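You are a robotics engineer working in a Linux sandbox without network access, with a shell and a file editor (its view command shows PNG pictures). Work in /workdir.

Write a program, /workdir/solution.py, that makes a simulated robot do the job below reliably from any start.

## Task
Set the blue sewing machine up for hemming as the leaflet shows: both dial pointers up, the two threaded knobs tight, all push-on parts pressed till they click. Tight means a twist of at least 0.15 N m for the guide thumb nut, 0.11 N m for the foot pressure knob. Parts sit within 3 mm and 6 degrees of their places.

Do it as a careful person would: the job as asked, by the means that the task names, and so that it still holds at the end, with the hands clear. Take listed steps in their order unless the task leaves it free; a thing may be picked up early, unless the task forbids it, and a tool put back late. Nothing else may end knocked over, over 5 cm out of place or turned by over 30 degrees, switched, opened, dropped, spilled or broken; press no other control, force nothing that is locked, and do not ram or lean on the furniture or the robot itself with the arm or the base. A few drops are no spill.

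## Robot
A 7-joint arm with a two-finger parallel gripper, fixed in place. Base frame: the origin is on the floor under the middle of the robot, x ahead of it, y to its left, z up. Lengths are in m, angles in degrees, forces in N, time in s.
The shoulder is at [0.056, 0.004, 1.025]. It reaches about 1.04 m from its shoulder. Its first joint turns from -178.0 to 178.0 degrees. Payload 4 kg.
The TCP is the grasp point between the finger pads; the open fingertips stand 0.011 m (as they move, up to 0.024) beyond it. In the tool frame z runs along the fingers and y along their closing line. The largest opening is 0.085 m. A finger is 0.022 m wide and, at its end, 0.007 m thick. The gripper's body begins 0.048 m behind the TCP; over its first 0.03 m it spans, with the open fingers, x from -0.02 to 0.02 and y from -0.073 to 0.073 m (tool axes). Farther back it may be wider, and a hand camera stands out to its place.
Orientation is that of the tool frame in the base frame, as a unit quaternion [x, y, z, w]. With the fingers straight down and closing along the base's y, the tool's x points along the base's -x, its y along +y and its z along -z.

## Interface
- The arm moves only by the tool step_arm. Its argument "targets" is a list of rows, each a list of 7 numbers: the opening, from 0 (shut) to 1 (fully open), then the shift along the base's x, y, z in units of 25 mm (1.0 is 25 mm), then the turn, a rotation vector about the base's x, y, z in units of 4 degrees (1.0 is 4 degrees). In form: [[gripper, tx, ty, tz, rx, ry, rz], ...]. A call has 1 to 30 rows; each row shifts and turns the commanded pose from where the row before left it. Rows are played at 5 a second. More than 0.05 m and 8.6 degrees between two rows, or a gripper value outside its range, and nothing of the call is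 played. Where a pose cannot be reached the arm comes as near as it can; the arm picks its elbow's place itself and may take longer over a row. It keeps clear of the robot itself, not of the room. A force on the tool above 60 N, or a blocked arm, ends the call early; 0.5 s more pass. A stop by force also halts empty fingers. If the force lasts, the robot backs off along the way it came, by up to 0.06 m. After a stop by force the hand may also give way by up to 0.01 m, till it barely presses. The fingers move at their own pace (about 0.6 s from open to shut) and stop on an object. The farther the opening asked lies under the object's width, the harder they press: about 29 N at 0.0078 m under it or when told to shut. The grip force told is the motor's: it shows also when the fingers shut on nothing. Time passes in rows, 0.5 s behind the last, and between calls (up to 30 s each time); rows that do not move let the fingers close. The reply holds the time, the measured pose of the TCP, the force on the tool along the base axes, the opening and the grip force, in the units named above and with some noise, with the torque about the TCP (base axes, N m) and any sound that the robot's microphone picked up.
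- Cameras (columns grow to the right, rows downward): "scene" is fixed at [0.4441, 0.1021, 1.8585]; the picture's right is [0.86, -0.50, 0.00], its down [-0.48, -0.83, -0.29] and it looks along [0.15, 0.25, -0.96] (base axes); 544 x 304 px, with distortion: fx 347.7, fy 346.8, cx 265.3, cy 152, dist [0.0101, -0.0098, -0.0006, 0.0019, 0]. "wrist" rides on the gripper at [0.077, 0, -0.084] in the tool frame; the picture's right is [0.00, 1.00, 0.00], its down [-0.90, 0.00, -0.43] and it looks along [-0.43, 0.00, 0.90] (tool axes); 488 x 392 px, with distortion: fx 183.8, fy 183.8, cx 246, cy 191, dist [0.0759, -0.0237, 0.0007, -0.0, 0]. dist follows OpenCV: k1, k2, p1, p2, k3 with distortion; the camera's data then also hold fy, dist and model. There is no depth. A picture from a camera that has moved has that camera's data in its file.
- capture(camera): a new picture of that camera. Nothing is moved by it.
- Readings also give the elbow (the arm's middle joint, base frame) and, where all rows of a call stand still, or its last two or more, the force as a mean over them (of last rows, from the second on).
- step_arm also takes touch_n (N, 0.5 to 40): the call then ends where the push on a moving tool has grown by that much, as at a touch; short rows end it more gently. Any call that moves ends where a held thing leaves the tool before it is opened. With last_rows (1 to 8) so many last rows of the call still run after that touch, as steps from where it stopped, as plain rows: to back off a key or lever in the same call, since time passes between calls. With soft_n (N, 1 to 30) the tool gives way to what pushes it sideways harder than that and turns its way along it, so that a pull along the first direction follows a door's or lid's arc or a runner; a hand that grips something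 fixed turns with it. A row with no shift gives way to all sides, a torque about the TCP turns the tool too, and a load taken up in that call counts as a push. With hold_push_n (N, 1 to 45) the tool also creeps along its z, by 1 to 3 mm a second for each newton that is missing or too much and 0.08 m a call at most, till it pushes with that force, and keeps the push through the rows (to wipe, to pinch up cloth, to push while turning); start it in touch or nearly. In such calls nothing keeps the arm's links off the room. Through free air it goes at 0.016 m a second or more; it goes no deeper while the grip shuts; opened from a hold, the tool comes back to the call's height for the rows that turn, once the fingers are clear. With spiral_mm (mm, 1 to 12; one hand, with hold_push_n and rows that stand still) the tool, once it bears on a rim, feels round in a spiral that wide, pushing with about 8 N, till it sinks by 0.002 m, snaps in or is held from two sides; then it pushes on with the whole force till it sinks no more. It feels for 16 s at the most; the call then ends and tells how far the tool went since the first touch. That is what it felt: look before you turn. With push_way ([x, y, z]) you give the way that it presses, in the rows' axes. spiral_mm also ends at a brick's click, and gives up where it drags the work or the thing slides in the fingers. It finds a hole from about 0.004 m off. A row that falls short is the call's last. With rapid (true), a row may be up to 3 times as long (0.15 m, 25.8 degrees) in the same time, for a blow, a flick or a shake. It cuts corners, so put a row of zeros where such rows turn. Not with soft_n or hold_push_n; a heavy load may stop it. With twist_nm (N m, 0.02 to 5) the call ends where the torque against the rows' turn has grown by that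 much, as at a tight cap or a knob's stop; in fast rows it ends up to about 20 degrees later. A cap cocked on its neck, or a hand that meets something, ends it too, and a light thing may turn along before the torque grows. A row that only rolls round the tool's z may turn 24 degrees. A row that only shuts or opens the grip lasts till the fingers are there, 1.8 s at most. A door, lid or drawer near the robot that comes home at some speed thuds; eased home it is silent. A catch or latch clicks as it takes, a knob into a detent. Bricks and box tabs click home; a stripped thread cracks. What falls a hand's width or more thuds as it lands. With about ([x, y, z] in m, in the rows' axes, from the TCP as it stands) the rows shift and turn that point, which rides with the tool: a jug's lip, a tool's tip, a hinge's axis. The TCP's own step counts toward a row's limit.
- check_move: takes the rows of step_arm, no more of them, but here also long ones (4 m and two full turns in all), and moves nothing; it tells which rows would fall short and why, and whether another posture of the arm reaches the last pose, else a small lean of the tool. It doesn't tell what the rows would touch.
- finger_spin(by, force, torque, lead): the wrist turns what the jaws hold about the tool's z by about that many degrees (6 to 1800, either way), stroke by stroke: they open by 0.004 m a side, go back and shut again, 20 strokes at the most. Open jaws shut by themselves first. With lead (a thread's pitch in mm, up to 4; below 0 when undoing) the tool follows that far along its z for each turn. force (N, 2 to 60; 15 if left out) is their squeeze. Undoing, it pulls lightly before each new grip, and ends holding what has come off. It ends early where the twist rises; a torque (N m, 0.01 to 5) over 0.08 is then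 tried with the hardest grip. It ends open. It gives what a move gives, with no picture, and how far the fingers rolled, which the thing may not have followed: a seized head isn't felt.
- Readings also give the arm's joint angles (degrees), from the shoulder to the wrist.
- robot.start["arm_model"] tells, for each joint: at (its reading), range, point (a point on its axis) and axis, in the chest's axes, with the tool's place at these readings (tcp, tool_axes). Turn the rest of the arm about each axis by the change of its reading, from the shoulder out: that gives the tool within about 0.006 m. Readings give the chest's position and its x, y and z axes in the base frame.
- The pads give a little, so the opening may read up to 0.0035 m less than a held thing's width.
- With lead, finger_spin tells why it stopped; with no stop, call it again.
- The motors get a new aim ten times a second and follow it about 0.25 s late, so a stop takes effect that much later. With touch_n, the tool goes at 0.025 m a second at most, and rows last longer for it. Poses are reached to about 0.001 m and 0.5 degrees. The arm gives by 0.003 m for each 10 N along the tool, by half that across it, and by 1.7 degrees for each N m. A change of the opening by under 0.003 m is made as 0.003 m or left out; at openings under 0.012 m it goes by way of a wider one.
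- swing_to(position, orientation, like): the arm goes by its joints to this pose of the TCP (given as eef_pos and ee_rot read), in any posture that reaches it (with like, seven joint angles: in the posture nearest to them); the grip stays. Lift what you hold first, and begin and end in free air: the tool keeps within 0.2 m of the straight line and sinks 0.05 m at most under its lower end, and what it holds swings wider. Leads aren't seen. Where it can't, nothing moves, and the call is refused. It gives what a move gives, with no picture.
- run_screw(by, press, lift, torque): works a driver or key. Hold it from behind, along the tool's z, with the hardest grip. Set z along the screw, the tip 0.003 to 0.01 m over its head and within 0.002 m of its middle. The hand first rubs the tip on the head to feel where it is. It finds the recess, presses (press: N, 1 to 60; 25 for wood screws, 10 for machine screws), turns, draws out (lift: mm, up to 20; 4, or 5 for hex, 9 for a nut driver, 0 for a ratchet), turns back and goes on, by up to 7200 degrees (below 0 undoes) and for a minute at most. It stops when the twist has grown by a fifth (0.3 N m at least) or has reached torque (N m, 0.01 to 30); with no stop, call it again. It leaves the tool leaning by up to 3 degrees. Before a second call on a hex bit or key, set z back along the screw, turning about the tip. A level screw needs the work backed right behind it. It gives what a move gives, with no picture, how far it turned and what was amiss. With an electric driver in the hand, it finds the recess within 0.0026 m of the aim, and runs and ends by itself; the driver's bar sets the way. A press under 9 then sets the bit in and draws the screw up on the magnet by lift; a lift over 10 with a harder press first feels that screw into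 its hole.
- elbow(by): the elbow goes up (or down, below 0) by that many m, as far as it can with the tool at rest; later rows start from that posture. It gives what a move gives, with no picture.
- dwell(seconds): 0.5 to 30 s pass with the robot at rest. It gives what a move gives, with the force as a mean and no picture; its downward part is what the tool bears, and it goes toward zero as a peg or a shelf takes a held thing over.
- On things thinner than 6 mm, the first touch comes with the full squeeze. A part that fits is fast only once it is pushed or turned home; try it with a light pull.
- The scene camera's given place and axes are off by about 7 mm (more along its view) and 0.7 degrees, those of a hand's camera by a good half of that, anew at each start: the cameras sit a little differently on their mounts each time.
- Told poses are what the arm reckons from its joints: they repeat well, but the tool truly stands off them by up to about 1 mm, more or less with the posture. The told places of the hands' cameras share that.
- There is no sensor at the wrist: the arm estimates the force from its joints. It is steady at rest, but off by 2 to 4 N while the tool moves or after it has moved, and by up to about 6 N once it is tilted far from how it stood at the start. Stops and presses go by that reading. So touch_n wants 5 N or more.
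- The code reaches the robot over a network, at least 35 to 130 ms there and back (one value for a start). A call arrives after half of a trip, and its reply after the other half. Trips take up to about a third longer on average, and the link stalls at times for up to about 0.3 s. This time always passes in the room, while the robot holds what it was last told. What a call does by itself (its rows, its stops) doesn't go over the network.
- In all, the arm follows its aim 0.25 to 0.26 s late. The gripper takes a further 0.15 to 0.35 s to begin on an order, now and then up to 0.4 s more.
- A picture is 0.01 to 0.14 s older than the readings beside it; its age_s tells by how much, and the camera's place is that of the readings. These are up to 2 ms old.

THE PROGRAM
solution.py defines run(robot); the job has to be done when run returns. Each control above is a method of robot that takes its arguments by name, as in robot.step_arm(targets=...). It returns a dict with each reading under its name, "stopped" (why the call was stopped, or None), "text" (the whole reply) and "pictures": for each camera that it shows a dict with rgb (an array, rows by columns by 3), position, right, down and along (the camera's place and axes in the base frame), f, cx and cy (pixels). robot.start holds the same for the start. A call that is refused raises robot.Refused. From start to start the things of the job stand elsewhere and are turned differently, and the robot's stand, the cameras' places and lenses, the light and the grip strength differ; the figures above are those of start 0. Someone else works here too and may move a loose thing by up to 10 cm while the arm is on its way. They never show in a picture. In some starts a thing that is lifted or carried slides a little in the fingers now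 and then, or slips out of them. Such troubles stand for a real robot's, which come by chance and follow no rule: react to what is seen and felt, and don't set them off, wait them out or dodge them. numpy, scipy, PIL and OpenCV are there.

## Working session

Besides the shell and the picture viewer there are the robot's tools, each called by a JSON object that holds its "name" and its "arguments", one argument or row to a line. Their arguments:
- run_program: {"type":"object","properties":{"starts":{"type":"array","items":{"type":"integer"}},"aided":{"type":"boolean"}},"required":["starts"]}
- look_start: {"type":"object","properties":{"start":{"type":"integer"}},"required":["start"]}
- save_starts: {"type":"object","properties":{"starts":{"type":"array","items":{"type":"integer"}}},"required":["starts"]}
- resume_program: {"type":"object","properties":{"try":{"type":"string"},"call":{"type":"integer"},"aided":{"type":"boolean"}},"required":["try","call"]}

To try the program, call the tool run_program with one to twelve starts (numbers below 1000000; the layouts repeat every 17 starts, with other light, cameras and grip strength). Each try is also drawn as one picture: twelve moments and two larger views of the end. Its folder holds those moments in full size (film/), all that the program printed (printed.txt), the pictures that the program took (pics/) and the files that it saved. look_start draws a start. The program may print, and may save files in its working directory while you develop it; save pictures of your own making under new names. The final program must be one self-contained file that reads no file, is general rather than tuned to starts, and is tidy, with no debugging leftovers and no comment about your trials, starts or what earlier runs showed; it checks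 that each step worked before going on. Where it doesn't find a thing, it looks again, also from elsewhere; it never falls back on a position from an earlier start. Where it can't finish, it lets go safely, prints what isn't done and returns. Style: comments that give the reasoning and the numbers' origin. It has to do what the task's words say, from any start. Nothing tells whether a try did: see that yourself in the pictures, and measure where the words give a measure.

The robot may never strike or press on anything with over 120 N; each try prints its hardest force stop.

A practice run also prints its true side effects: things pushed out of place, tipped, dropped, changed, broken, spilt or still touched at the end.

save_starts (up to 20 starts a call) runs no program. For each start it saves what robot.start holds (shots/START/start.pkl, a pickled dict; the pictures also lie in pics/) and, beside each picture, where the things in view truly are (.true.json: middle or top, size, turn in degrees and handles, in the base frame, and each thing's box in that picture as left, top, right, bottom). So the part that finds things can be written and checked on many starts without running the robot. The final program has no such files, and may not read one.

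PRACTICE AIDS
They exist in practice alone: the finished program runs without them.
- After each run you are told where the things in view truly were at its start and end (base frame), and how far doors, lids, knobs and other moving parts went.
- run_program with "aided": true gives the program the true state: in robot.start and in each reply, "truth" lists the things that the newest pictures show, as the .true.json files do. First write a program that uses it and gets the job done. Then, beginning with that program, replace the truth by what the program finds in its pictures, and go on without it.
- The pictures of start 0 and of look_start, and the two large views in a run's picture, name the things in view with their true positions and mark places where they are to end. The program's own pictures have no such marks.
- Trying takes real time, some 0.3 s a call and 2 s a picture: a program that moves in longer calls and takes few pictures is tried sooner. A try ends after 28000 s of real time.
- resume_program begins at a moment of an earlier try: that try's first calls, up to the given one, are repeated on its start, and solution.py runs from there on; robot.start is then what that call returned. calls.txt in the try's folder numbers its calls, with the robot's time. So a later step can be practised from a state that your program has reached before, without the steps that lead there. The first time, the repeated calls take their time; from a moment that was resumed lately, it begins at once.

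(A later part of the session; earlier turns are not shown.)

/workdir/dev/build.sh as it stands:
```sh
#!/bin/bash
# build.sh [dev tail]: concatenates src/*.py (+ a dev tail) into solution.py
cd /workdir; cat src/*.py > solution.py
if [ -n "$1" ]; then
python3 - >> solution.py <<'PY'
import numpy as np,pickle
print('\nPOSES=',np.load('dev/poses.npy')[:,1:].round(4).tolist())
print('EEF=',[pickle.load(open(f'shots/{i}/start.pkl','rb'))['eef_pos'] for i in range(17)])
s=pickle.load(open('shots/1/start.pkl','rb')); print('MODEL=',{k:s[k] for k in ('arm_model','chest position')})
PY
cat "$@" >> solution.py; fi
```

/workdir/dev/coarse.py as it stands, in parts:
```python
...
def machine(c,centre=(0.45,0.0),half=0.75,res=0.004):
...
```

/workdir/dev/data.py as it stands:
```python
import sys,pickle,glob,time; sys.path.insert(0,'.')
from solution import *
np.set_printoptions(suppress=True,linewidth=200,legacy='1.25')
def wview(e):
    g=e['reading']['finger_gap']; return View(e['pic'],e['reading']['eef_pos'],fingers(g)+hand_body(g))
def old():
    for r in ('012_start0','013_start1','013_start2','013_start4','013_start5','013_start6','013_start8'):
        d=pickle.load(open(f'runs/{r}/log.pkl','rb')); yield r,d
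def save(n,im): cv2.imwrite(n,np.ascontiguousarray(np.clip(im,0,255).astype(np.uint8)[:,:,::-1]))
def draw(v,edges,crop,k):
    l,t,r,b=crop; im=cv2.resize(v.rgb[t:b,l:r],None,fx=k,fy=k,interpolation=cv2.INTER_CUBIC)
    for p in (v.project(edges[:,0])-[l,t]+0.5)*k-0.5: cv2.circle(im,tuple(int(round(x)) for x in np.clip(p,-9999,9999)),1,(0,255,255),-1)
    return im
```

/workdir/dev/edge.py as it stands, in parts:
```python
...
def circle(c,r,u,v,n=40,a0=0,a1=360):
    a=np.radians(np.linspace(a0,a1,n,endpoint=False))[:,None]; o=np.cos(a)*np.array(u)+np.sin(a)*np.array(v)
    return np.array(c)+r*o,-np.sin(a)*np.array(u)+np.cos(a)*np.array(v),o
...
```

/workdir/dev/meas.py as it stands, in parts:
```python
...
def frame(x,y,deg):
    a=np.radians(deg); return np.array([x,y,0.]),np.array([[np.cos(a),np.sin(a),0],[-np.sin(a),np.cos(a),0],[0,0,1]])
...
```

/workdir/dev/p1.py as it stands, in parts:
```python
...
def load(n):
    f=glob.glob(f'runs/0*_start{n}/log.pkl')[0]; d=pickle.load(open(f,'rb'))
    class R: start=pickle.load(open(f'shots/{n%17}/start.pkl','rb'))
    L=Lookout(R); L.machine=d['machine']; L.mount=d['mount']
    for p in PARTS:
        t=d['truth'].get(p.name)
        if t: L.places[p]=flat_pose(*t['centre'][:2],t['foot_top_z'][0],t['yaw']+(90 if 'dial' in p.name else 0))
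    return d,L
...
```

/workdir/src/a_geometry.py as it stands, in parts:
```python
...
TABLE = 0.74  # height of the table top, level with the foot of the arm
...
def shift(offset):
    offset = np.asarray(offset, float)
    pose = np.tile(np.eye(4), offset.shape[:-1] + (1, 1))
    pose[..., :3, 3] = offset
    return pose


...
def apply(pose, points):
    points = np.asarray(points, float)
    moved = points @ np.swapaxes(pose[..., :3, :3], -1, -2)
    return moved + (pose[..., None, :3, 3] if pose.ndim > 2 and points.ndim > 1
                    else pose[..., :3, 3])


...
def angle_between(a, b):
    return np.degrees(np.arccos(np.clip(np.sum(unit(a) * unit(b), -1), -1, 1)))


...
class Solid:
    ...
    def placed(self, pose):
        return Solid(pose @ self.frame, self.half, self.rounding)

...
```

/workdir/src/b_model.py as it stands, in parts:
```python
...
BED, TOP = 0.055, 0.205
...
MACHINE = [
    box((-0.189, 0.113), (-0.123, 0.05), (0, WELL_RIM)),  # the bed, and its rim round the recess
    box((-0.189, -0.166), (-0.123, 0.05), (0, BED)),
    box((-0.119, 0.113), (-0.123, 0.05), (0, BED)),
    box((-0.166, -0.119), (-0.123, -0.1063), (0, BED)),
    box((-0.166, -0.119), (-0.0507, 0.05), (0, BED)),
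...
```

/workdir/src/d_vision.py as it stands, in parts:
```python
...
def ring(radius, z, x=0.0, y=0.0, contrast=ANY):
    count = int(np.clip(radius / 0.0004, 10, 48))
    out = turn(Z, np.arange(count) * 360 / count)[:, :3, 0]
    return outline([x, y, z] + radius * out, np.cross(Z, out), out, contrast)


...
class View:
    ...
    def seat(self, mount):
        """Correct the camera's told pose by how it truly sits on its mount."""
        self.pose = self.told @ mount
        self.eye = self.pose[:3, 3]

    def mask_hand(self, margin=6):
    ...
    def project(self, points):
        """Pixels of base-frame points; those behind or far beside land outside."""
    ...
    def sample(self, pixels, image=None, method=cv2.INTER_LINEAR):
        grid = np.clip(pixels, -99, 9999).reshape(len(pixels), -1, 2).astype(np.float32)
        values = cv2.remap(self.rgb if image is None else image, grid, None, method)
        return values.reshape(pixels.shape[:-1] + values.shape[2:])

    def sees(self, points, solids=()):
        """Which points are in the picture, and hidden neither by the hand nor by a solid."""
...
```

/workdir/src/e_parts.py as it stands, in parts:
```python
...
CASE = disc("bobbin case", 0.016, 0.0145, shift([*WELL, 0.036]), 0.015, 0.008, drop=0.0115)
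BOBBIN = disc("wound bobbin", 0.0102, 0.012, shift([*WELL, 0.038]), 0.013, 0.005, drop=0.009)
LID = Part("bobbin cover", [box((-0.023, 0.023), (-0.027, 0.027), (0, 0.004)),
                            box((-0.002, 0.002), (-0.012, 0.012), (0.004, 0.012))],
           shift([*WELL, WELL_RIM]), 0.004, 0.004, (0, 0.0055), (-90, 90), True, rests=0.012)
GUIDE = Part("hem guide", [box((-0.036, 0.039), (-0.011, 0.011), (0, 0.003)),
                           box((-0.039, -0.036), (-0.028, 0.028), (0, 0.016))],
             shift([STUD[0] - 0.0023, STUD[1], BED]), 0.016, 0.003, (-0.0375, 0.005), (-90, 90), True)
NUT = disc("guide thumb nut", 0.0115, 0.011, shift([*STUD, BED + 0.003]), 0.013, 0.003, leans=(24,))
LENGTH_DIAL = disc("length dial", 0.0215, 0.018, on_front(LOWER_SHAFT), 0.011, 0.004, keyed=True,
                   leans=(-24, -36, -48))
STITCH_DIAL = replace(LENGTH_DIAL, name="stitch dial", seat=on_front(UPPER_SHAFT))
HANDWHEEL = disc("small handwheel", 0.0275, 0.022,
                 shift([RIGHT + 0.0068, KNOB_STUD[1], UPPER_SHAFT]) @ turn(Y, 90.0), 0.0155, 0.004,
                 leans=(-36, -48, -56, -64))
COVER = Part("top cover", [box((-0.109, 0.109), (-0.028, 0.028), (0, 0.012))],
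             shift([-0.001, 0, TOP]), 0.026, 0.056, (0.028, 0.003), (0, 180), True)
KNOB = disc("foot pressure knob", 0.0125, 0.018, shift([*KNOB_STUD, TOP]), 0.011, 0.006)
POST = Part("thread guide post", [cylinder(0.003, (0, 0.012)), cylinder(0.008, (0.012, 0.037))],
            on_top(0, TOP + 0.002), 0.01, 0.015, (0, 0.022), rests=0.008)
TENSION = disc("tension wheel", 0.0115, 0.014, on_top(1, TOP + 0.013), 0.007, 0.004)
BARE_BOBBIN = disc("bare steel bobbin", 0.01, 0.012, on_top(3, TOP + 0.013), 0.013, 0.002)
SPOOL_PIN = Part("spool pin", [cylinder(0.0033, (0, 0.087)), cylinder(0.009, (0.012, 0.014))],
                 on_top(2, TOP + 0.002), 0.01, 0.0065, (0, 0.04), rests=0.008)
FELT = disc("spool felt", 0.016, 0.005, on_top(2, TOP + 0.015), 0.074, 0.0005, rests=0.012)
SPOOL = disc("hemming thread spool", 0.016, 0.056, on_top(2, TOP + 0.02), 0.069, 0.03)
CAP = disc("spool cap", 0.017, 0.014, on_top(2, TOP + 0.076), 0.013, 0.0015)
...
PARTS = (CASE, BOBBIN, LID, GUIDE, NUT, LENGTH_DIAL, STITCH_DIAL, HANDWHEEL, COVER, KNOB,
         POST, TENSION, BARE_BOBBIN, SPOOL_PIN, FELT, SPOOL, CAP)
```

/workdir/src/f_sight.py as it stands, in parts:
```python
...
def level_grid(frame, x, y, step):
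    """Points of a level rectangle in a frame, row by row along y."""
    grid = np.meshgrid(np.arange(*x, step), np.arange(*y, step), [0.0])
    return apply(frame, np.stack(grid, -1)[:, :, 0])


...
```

{"name": "run_program", "arguments": {
  "starts": [29,30,31,32,33],
  "aided": true
}}

```text
start 29: the program ran to its end; ended at 349 s after 183 calls; force stops 0; side effects: none; picture: runs/029_start29/film.png
truly, at the start (base frame, m): bobbin case middle [0.512, 0.524, 0.747], turned -163.0 degrees; wound bobbin middle [0.386, 0.307, 0.746], turned 92.0 degrees; hem guide middle [0.349, 0.405, 0.748], turned 92.0 degrees; top cover middle [0.348, 0.115, 0.746], turned -99.0 degrees; spool felt middle [0.574, 0.354, 0.754], turned -91.0 degrees; hemming thread spool middle [0.639, 0.176, 0.768], turned 81.0 degrees; bare steel bobbin middle [0.434, -0.144, 0.746], turned -4.0 degrees; bobbin cover middle [0.576, 0.42, 0.758], turned -91.0 degrees; guide thumb nut middle [0.468, 0.342, 0.745], turned 85.0 degrees; stitch dial middle [0.717, -0.101, 0.749], turned 57.0 degrees; length dial middle [0.346, -0.157, 0.749], turned 55.0 degrees; small handwheel middle [0.53, -0.081, 0.751], turned -56.0 degrees; foot pressure knob middle [0.338, 0.263, 0.749], turned -175.0 degrees; thread guide post middle [0.641, 0.424, 0.766], turned -91.0 degrees; tension wheel middle [0.408, -0.071, 0.747], turned 113.0 degrees; spool pin middle [0.639, 0.354, 0.791], turned -91.0 degrees
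truly, at the end (base frame, m): bobbin case middle [0.512, 0.524, 0.747], turned -163.0 degrees; wound bobbin middle [0.386, 0.307, 0.746], turned 92.0 degrees; hem guide middle [0.349, 0.405, 0.748], turned 92.0 degrees; top cover middle [0.348, 0.115, 0.746], turned -99.0 degrees; spool felt middle [0.574, 0.354, 0.754], turned -91.0 degrees; hemming thread spool middle [0.639, 0.176, 0.768], turned 81.0 degrees; bobbin cover middle [0.576, 0.42, 0.758], turned -91.0 degrees; guide thumb nut middle [0.468, 0.342, 0.745], turned 85.0 degrees; stitch dial middle [0.717, -0.101, 0.749], turned 57.0 degrees; foot pressure knob middle [0.338, 0.263, 0.749], turned -175.0 degrees; thread guide post middle [0.641, 0.424, 0.766], turned -91.0 degrees; spool pin middle [0.639, 0.354, 0.791], turned -91.0 degrees; spool cap middle [0.721, -0.013, 0.747], turned 168.0 degrees; pin rack middle [0.6, 0.39, 0.749], turned -91.0 degrees; leaflet middle [0.883, 0.214, 1.043], turned -90.0 degrees
machine [0.5351 0.1085] -89.91 [ 0.1 -3.   1.5] 14 126.6
missing spool cap
349.3

start 30: the program ran to its end; ended at 350 s after 191 calls; force stops 0; side effects: none; picture: runs/029_start30/film.png
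truly, at the start (base frame, m): bobbin case middle [0.395, 0.575, 0.747], turned 60.0 degrees; wound bobbin middle [0.436, 0.152, 0.746], turned 113.0 degrees; hem guide middle [0.213, 0.35, 0.748], turned 88.0 degrees; top cover middle [0.42, 0.078, 0.746], turned -48.0 degrees; spool felt middle [0.408, 0.331, 0.754], turned -45.0 degrees; hemming thread spool middle [0.609, -0.088, 0.768], turned -65.0 degrees; bare steel bobbin middle [0.647, -0.162, 0.746], turned 175.0 degrees; bobbin cover middle [0.362, 0.378, 0.758], turned -45.0 degrees; guide thumb nut middle [0.585, 0.485, 0.745], turned 74.0 degrees; stitch dial middle [0.669, -0.056, 0.749], turned -118.0 degrees; length dial middle [0.713, 0.013, 0.749], turned -155.0 degrees; small handwheel middle [0.774, 0.21, 0.751], turned -15.0 degrees; foot pressure knob middle [0.632, 0.358, 0.749], turned -21.0 degrees; thread guide post middle [0.405, 0.427, 0.766], turned -45.0 degrees; tension wheel middle [0.557, 0.035, 0.747], turned -15.0 degrees; spool pin middle [0.454, 0.378, 0.791], turned -45.0 degrees
truly, at the end (base frame, m): bobbin case middle [0.395, 0.575, 0.747], turned 60.0 degrees; wound bobbin middle [0.436, 0.152, 0.746], turned 113.0 degrees; hem guide middle [0.213, 0.35, 0.748], turned 88.0 degrees; top cover middle [0.42, 0.078, 0.746], turned -48.0 degrees; spool felt middle [0.408, 0.331, 0.754], turned -45.0 degrees; hemming thread spool middle [0.572, -0.04, 0.768], turned -64.0 degrees; bare steel bobbin middle [0.647, -0.162, 0.746], turned 175.0 degrees; bobbin cover middle [0.362, 0.378, 0.758], turned -45.0 degrees; guide thumb nut middle [0.585, 0.485, 0.745], turned 74.0 degrees; stitch dial middle [0.669, -0.056, 0.749], turned -118.0 degrees; length dial middle [0.713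, 0.013, 0.749], turned -155.0 degrees; small handwheel middle [0.774, 0.21, 0.751], turned -15.0 degrees; foot pressure knob middle [0.632, 0.358, 0.749], turned -21.0 degrees; thread guide post middle [0.405, 0.427, 0.766], turned -45.0 degrees; tension wheel middle [0.557, 0.035, 0.747], turned -15.0 degrees; spool pin middle [0.454, 0.378, 0.791], turned -45.0 degrees
machine [0.6204 0.2069] -45.0 [-1.4  3.1  8.5] 14 107.5
MOVED hemming thread spool [0.609, -0.088, 0.768] [0.572, -0.04, 0.768] 312.0 bare steel bobbin
missing spool cap
349.7

start 31: the program ran to its end; ended at 293 s after 165 calls; force stops 0; side effects: none; picture: runs/029_start31/film.png
truly, at the start (base frame, m): bobbin case middle [0.321, -0.377, 0.747], turned -8.0 degrees; wound bobbin middle [0.31, -0.306, 0.746], turned 146.0 degrees; hem guide middle [0.26, -0.179, 0.748], turned -2.0 degrees; top cover middle [0.249, -0.342, 0.746], turned -88.0 degrees; spool felt middle [0.336, -0.072, 0.754], turned -92.0 degrees; hemming thread spool middle [0.585, -0.551, 0.768], turned 54.0 degrees; bare steel bobbin middle [0.288, -0.617, 0.746], turned -103.0 degrees; bobbin cover middle [0.338, -0.006, 0.758], turned -92.0 degrees; guide thumb nut middle [0.338, -0.179, 0.745], turned -174.0 degrees; stitch dial middle [0.643, -0.328, 0.749], turned 85.0 degrees; length dial middle [0.37, -0.488, 0.749], turned 112.0 degrees; small handwheel middle [0.282, -0.546, 0.751], turned -86.0 degrees; foot pressure knob middle [0.576, -0.439, 0.749], turned -135.0 degrees; thread guide post middle [0.403, -0.003, 0.766], turned -92.0 degrees; tension wheel middle [0.5, -0.5, 0.747], turned -165.0 degrees; spool pin middle [0.401, -0.073, 0.791], turned -92.0 degrees
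truly, at the end (base frame, m): bobbin case middle [0.321, -0.377, 0.747], turned -8.0 degrees; wound bobbin middle [0.31, -0.306, 0.746], turned 146.0 degrees; hem guide middle [0.26, -0.179, 0.748], turned -2.0 degrees; top cover middle [0.249, -0.342, 0.746], turned -88.0 degrees; hemming thread spool middle [0.585, -0.551, 0.768], turned 54.0 degrees; bare steel bobbin middle [0.288, -0.617, 0.746], turned -103.0 degrees; guide thumb nut middle [0.338, -0.179, 0.745], turned -174.0 degrees; stitch dial middle [0.643, -0.328, 0.749], turned 85.0 degrees; length dial middle [0.37, -0.488, 0.749], turned 112.0 degrees; small handwheel middle [0.282, -0.546, 0.751], turned -86.0 degrees; foot pressure knob middle [0.576, -0.439, 0.749], turned -135.0 degrees; tension wheel middle [0.5, -0.5, 0.747], turned -165.0 degrees; spool cap middle [0.612, -0.236, 0.747], turned -18.0 degrees; leaflet middle [0.827, -0.241, 1.043], turned -89.0 degrees
machine [ 0.4854 -0.3419] -89.88 [0.6 0.4 4.3] 14 116.8
no grip stitch dial
tension wheel no free way for the arm
missing spool cap
293.4

start 32: the program ran to its end; ended at 350 s after 180 calls; force stops 0; side effects: none; picture: runs/029_start32/film.png
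truly, at the start (base frame, m): bobbin case middle [0.442, 0.425, 0.747], turned 28.0 degrees; hem guide middle [0.37, 0.276, 0.748], turned -149.0 degrees; top cover middle [0.339, 0.053, 0.746], turned -79.0 degrees; spool felt middle [0.5, 0.257, 0.754], turned -88.0 degrees; hemming thread spool middle [0.662, -0.096, 0.768], turned -177.0 degrees; bare steel bobbin middle [0.46, -0.278, 0.746], turned 109.0 degrees; bobbin cover middle [0.497, 0.323, 0.758], turned -88.0 degrees; guide thumb nut middle [0.361, -0.183, 0.745], turned 24.0 degrees; stitch dial middle [0.729, -0.112, 0.749], turned 155.0 degrees; length dial middle [0.429, -0.193, 0.749], turned 0.0 degrees; small handwheel middle [0.516, -0.216, 0.751], turned -102.0 degrees; foot pressure knob middle [0.31, -0.252, 0.749], turned 82.0 degrees; thread guide post middle [0.562, 0.331, 0.766], turned -88.0 degrees; tension wheel middle [0.361, -0.13, 0.747], turned -49.0 degrees; spool pin middle [0.565, 0.261, 0.791], turned -88.0 degrees; spool cap middle [0.671, -0.017, 0.747], turned 112.0 degrees
truly, at the end (base frame, m): bobbin case middle [0.442, 0.425, 0.747], turned 28.0 degrees; wound bobbin middle [0.654, 0.067, 0.746], turned -117.0 degrees; hem guide middle [0.37, 0.276, 0.748], turned -149.0 degrees; top cover middle [0.339, 0.053, 0.746], turned -79.0 degrees; spool felt middle [0.5, 0.257, 0.754], turned -88.0 degrees; hemming thread spool middle [0.662, -0.096, 0.768], turned -177.0 degrees; bobbin cover middle [0.497, 0.323, 0.758], turned -88.0 degrees; stitch dial middle [0.729, -0.112, 0.749], turned 155.0 degrees; length dial middle [0.429, -0.193, 0.749], turned 0.0 degrees; small handwheel middle [0.516, -0.216, 0.751], turned -102.0 degrees; foot pressure knob middle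 [0.31, -0.252, 0.749], turned 82.0 degrees; spool cap middle [0.671, -0.017, 0.747], turned 112.0 degrees; leaflet middle [0.884, 0.11, 1.043], turned -90.0 degrees; pin rack middle [0.524, 0.294, 0.749], turned -88.0 degrees
machine [0.5344 0.0072] -89.98 [4.  1.2 2.2] 14 109.6
no grip stitch dial
349.9

start 33: the program ran to its end; ended at 294 s after 154 calls; force stops 0; side effects: none; picture: runs/029_start33/film.png
truly, at the start (base frame, m): bobbin case middle [0.565, 0.425, 0.747], turned -134.0 degrees; wound bobbin middle [0.221, 0.43, 0.746], turned -20.0 degrees; hem guide middle [0.187, 0.314, 0.748], turned 143.0 degrees; top cover middle [0.392, 0.183, 0.746], turned -53.0 degrees; spool felt middle [0.382, 0.401, 0.754], turned -48.0 degrees; hemming thread spool middle [0.486, 0.065, 0.768], turned 14.0 degrees; bare steel bobbin middle [0.608, 0.058, 0.746], turned 100.0 degrees; bobbin cover middle [0.338, 0.45, 0.758], turned -48.0 degrees; guide thumb nut middle [0.239, 0.249, 0.745], turned 67.0 degrees; stitch dial middle [0.65, 0.337, 0.749], turned -179.0 degrees; length dial middle [0.755, 0.272, 0.749], turned 105.0 degrees; small handwheel middle [0.846, 0.148, 0.751], turned -49.0 degrees; foot pressure knob middle [0.682, 0.081, 0.749], turned 7.0 degrees; thread guide post middle [0.383, 0.497, 0.766], turned -48.0 degrees; tension wheel middle [0.686, -0.043, 0.747], turned 154.0 degrees; spool pin middle [0.429, 0.445, 0.791], turned -48.0 degrees
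truly, at the end (base frame, m): bobbin case middle [0.565, 0.425, 0.747], turned -134.0 degrees; wound bobbin middle [0.221, 0.43, 0.746], turned -20.0 degrees; hem guide middle [0.187, 0.314, 0.748], turned 143.0 degrees; top cover middle [0.392, 0.183, 0.746], turned -53.0 degrees; spool felt middle [0.382, 0.401, 0.754], turned -48.0 degrees; hemming thread spool middle [0.486, 0.065, 0.768], turned 14.0 degrees; bare steel bobbin middle [0.608, 0.058, 0.746], turned 100.0 degrees; bobbin cover middle [0.338, 0.45, 0.758], turned -48.0 degrees; guide thumb nut middle [0.239, 0.249, 0.745], turned 67.0 degrees; stitch dial middle [0.65, 0.337, 0.749], turned -179.0 degrees; length dial middle [0.755, 0.272, 0.749], turned 105.0 degrees; small handwheel middle [0.846, 0.148, 0.751], turned -49.0 degrees; foot pressure knob middle [0.682, 0.081, 0.749], turned 7.0 degrees; thread guide post middle [0.383, 0.497, 0.766], turned -48.0 degrees; tension wheel middle [0.686, -0.043, 0.747], turned 154.0 degrees; spool pin middle [0.429, 0.445, 0.791], turned -48.0 degrees
machine [0.5845 0.2413] -45.09 [-4.8  3.8 -5.3] 14 110.4
bobbin case no free way for the arm
stitch dial no free way for the arm
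no grip top cover
missing spool cap
293.4
```

```bash
cd /workdir && cat > dev/h1.py <<'E'
from p1 import *
rows=[]
for n in (17,20,21,25,32):
    d,L=load(n); row=[]
    for p in PARTS:
        e=[e for e in d['log'] if e['tag']==p.name]
        if not e: row.append(np.zeros((170,170,3))); continue
        v=wview(e[0]); v.seat(d['mount']); h=max(s.frame[2,3]+s.half[2] for s in p.shape)
        c=v.project(apply(L.places[p],[0,0,h*0.6])); r=95 if p is COVER else 50 if p in (GUIDE,SPOOL_PIN,LID,SPOOL) else 34 if p.width>0.04 else 24
        row.append(cv2.resize(cv2.getRectSubPix(v.rgb,(2*r,2*r),tuple(c)),(170,170),interpolation=cv2.INTER_CUBIC))
    rows.append(row)
save('v/a.png',np.vstack([np.hstack(r[:9]) for r in rows])); save('v/b.png',np.vstack([np.hstack(r[9:]) for r in rows]))
E
dev/build.sh; python3 dev/h1.py
```

```text
(no output)
```

View /workdir/v/a.png

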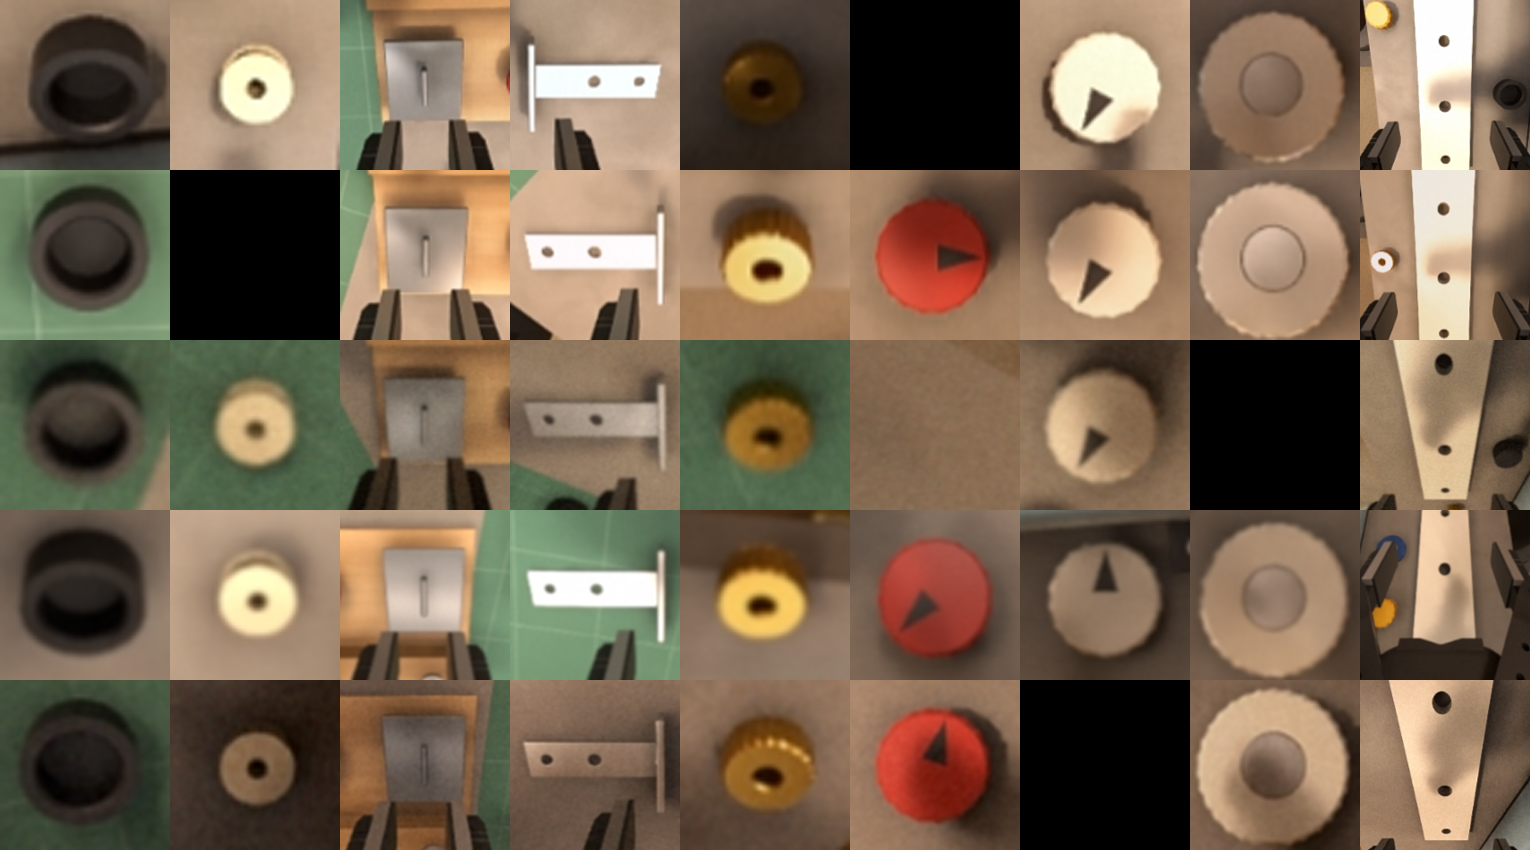

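View /workdir/v/b.png

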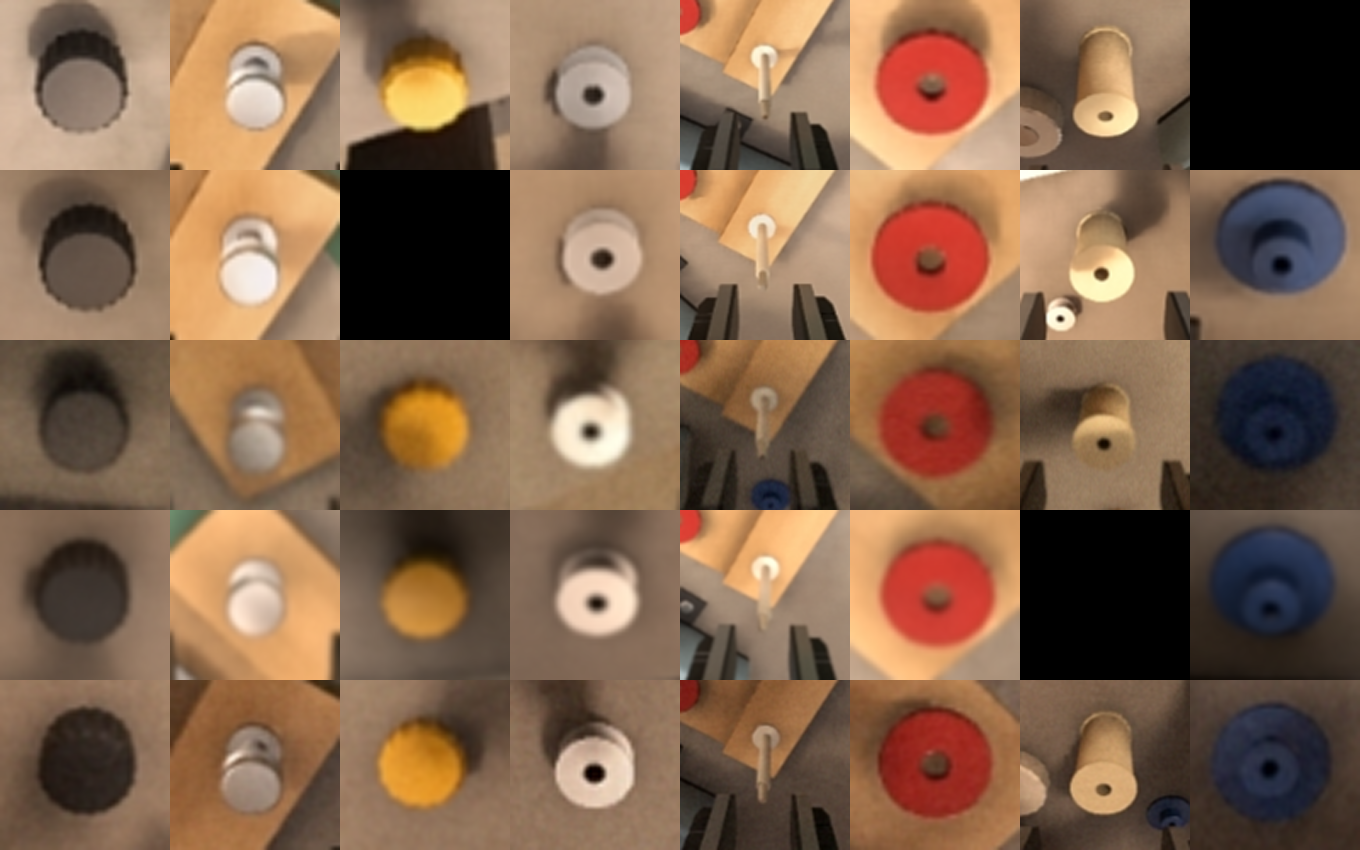

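```bash
cd /workdir && cat > dev/col.py <<'E'
from p1 import *
FACE={CASE:(0.0135,0.0145),BOBBIN:(0.007,0.012),NUT:(0.0075,0.011),LENGTH_DIAL:(0.014,0.018),STITCH_DIAL:(0.014,0.018),HANDWHEEL:(0.02,0.022),KNOB:(0.006,0.018),POST:(0.003,0.037),TENSION:(0.006,0.014),BARE_BOBBIN:(0.007,0.012),FELT:(0.01,0.005),SPOOL:(0.01,0.056),CAP:(0.012,0.004),COVER:(0.018,0.012),LID:(0.017,0.004),GUIDE:(0.008,0.003),SPOOL_PIN:(0.006,0.014)}
def ch(c): l=np.log(np.asarray(c)+6); return np.stack([l[...,0]-l[...,1],l[...,2]-l[...,1],l.mean(-1)],-1)
S={p:[] for p in FACE}; SV={p:[] for p in FACE}
for n in range(17,34):
    d,L=load(n); V=[wview(e) for e in d['log'] if e['tag']=='s']
    for v in V: v.seat(d['mount']); v.mask_hand()
    so=[s.placed(L.machine) for s in MACHINE]
    def col(P):
        return [np.median(v.sample(v.project(P))[s],0) for v in V for s in [v.sees(P,so)&(angle_between(v.eye-P,Z)<48)] if s.sum()>len(P)*.3]
    tab=np.median(col(level_grid(L.machine,(-0.2,0.25),(-0.27,0.15),0.02).reshape(-1,3)),0)
    bed=np.median(col(level_grid(L.machine@shift([0,0,BED]),(-0.03,0.1),(-0.11,-0.06),0.01).reshape(-1,3)),0)
    print(n,ch(tab).round(2),ch(bed).round(2),(ch(bed)-ch(tab)).round(2))
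    for p,(r,z) in FACE.items():
        if p not in L.places: continue
        first=[t for t in d['log'][0]['truth'] if t['name']==p.name]
        if first and np.linalg.norm(L.places[p][:2,3]-first[0]['centre'][:2])>0.003: continue
        c=col(apply(L.places[p],ring(r,z)[:,0]))
        if c: S[p].append(np.median(ch(c),0)-ch(tab)); SV[p]+=list(ch(c)-ch(tab))
for p in S: a=np.array(S[p]); b=np.array(SV[p]); print(f'{p.name:22}',len(b)//len(a),np.median(a,0).round(2),a.min(0).round(2),a.max(0).round(2),'views sd',b.std(0).round(2))
print(np.c_[np.array(S[BOBBIN]),np.array(S[BARE_BOBBIN])].round(2))
E
python3 dev/col.py
```

```text
17 [ 0.18 -0.18  5.12] [-0.04 -0.02  5.36] [-0.22  0.16  0.24]
18 [ 0.21 -0.23  4.91] [ 0.   -0.05  5.17] [-0.2   0.18  0.25]
19 [ 0.18 -0.22  4.8 ] [-0.05 -0.05  5.11] [-0.24  0.17  0.31]
20 [ 0.22 -0.23  4.95] [-0.01 -0.07  5.23] [-0.23  0.17  0.28]
21 [ 0.19 -0.25  4.8 ] [-0.03 -0.07  5.03] [-0.22  0.18  0.23]
22 [ 0.21 -0.23  4.68] [-0.03 -0.07  4.98] [-0.24  0.16  0.29]
23 [ 0.22 -0.22  4.74] [-0.02 -0.05  4.87] [-0.24  0.17  0.13]
24 [ 0.2  -0.2   4.79] [-0.04 -0.03  5.05] [-0.24  0.16  0.26]
25 [ 0.2 -0.2  4.8] [-0.03 -0.03  5.11] [-0.23  0.16  0.31]
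26 [ 0.2  -0.23  4.82] [-0.02 -0.06  5.05] [-0.22  0.18  0.23]
27 [ 0.25 -0.27  4.72] [ 0.   -0.09  5.08] [-0.25  0.17  0.36]
28 [ 0.19 -0.22  4.83] [-0.03 -0.06  5.08] [-0.22  0.16  0.24]
29 [ 0.28 -0.26  4.66] [ 0.03 -0.08  4.92] [-0.25  0.18  0.26]
30 [ 0.19 -0.23  5.03] [-0.02 -0.08  5.36] [-0.22  0.15  0.34]
31 [ 0.19 -0.24  5.01] [-0.03 -0.07  5.29] [-0.22  0.17  0.28]
32 [ 0.22 -0.23  4.78] [-0.   -0.05  5.03] [-0.23  0.17  0.25]
33 [ 0.21 -0.19  4.8 ] [-0.02 -0.03  5.06] [-0.23  0.17  0.26]
bobbin case            4 [-0.07  0.1  -0.81] [-0.15  0.08 -1.2 ] [-0.02  0.13 -0.44] views sd [0.05 0.03 0.28]
wound bobbin           5 [-0.09 -0.03  0.47] [-0.18 -0.07  0.09] [-0.    0.11  0.64] views sd [0.06 0.06 0.16]
guide thumb nut        4 [ 0.13 -0.62  0.08] [-0.16 -0.77 -0.59] [ 0.18 -0.01  0.45] views sd [0.13 0.25 0.39]
length dial            5 [ 0.93 -0.1  -0.38] [ 0.75 -0.18 -0.51] [ 1.03 -0.03 -0.19] views sd [0.24 0.08 0.29]
stitch dial            4 [-0.04  0.02  0.43] [-0.18 -0.01 -0.09] [-0.    0.14  0.53] views sd [0.06 0.04 0.2 ]
small handwheel        5 [-0.05  0.01  0.45] [-0.19 -0.01 -0.04] [-0.01  0.09  0.59] views sd [0.06 0.04 0.22]
foot pressure knob     5 [-0.03  0.07 -0.68] [-0.08  0.04 -0.96] [-0.01  0.14 -0.48] views sd [0.03 0.04 0.28]
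thread guide post      4 [-0.13  0.14  0.48] [-0.19  0.12  0.16] [-0.09  0.2   0.69] views sd [0.04 0.03 0.19]
tension wheel          5 [ 0.18 -0.93 -0.02] [-0.11 -1.41 -0.26] [ 0.21 -0.32  0.23] views sd [0.1  0.4  0.27]
bare steel bobbin      4 [-0.07  0.07  0.35] [-0.17  0.02 -0.16] [0.03 0.14 0.64] views sd [0.08 0.07 0.31]
spool felt             6 [ 0.92  0.01 -0.43] [ 0.86 -0.01 -0.61] [ 0.99  0.02 -0.16] views sd [0.06 0.02 0.14]
hemming thread spool   3 [-0.04 -0.1   0.42] [-0.17 -0.16  0.18] [ 0.04 -0.    0.51] views sd [0.06 0.05 0.18]
spool cap              4 [-0.29  0.54 -0.74] [-0.4   0.39 -1.18] [-0.26  0.59 -0.48] views sd [0.1  0.12 0.33]
top cover              6 [-0.1   0.05  0.55] [-0.2   0.    0.27] [-0.04  0.18  0.7 ] views sd [0.06 0.06 0.13]
bobbin cover           5 [-0.11  0.14 -0.  ] [-0.15  0.12 -0.31] [-0.1   0.15  0.4 ] views sd [0.02 0.02 0.19]
hem guide              5 [-0.11  0.13  0.39] [-0.18  0.08 -0.01] [-0.07  0.18  0.67] views sd [0.04 0.04 0.22]
spool pin              5 [-0.06  0.04  0.39] [-0.12  0.01  0.07] [-0.03  0.07  0.63] views sd [0.04 0.02 0.14]
[[-0.18  0.11  0.42 -0.09  0.11  0.19]
 [-0.09 -0.04  0.45 -0.14  0.14  0.55]
 [-0.03 -0.07  0.49 -0.04  0.07  0.35]
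 [-0.05 -0.02  0.29 -0.14  0.14  0.48]
 [-0.09 -0.02  0.51 -0.09  0.1   0.56]
 [-0.06 -0.04  0.59 -0.07  0.07  0.45]
 [-0.06 -0.07  0.23 -0.03  0.03  0.13]
 [-0.05 -0.07  0.47 -0.17  0.12  0.64]
 [-0.15  0.    0.64 -0.07  0.07  0.53]
 [-0.1  -0.02  0.51 -0.07  0.1   0.18]
 [-0.07 -0.03  0.54 -0.1   0.1   0.34]
 [-0.07 -0.03  0.45  0.03  0.02 -0.16]
 [-0.09 -0.04  0.63 -0.06  0.06  0.32]
 [-0.18  0.02  0.46 -0.12  0.11  0.43]
 [-0.17 -0.05  0.44 -0.03  0.05  0.36]
 [-0.   -0.05  0.09 -0.06  0.06  0.31]
 [-0.1  -0.03  0.57 -0.05  0.07  0.17]]
```

```bash
cd /workdir && cat > dev/m3.py <<'E'
from p1 import *
def rect(v,T,x,y,z,step):
    g=level_grid(T@shift([0,0,z]),x,y,step); im=v.sample(v.project(g),method=cv2.INTER_CUBIC)
    im=np.ascontiguousarray(255*(np.clip(im,0,255)/255)**0.8)
    for a in np.arange(np.ceil(x[0]/0.01)*0.01,x[1],0.01):
        for b in np.arange(np.ceil(y[0]/0.01)*0.01,y[1],0.01): cv2.circle(im,(int(round((a-x[0])/step)),int(round((b-y[0])/step))),2 if abs(a)+abs(b)<1e-6 else 1,(0,255,255),-1)
    return im[::-1]
def hv(d,name):
    v=wview([e for e in d['log'] if e['tag']==name][0]); v.seat(d['mount']); return v
if __name__=='__main__':
    d,L=load(20); T=L.places[SPOOL_PIN].copy(); T[2,3]=TABLE
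    a=[rect(hv(d,n),T,(-0.11,0.04),(-0.115,0.035),z,0.0004)[:375,:375] for n,z in (('bobbin cover',0.012),('spool felt',0.012),('thread guide post',0.02),('spool felt',0.02))]
    R=lambda p,z,r=0.03:rect(hv(d,p.name),L.places[p],(-r,r),(-r,r),z,2*r/375)[:375,:375]
    b=[R(CAP,0.004,0.025),R(CAP,0.014,0.025),R(LID,0.004,0.035),R(LID,0.012,0.035)]
    c=[R(STITCH_DIAL,0.018),R(HANDWHEEL,0.022),R(GUIDE,0.003,0.045),R(GUIDE,0.016,0.045)]
    save('v/a.png',np.vstack([np.hstack(x) for x in (a,b,c)]))
E
python3 dev/m3.py
```

```text
(no output)
```

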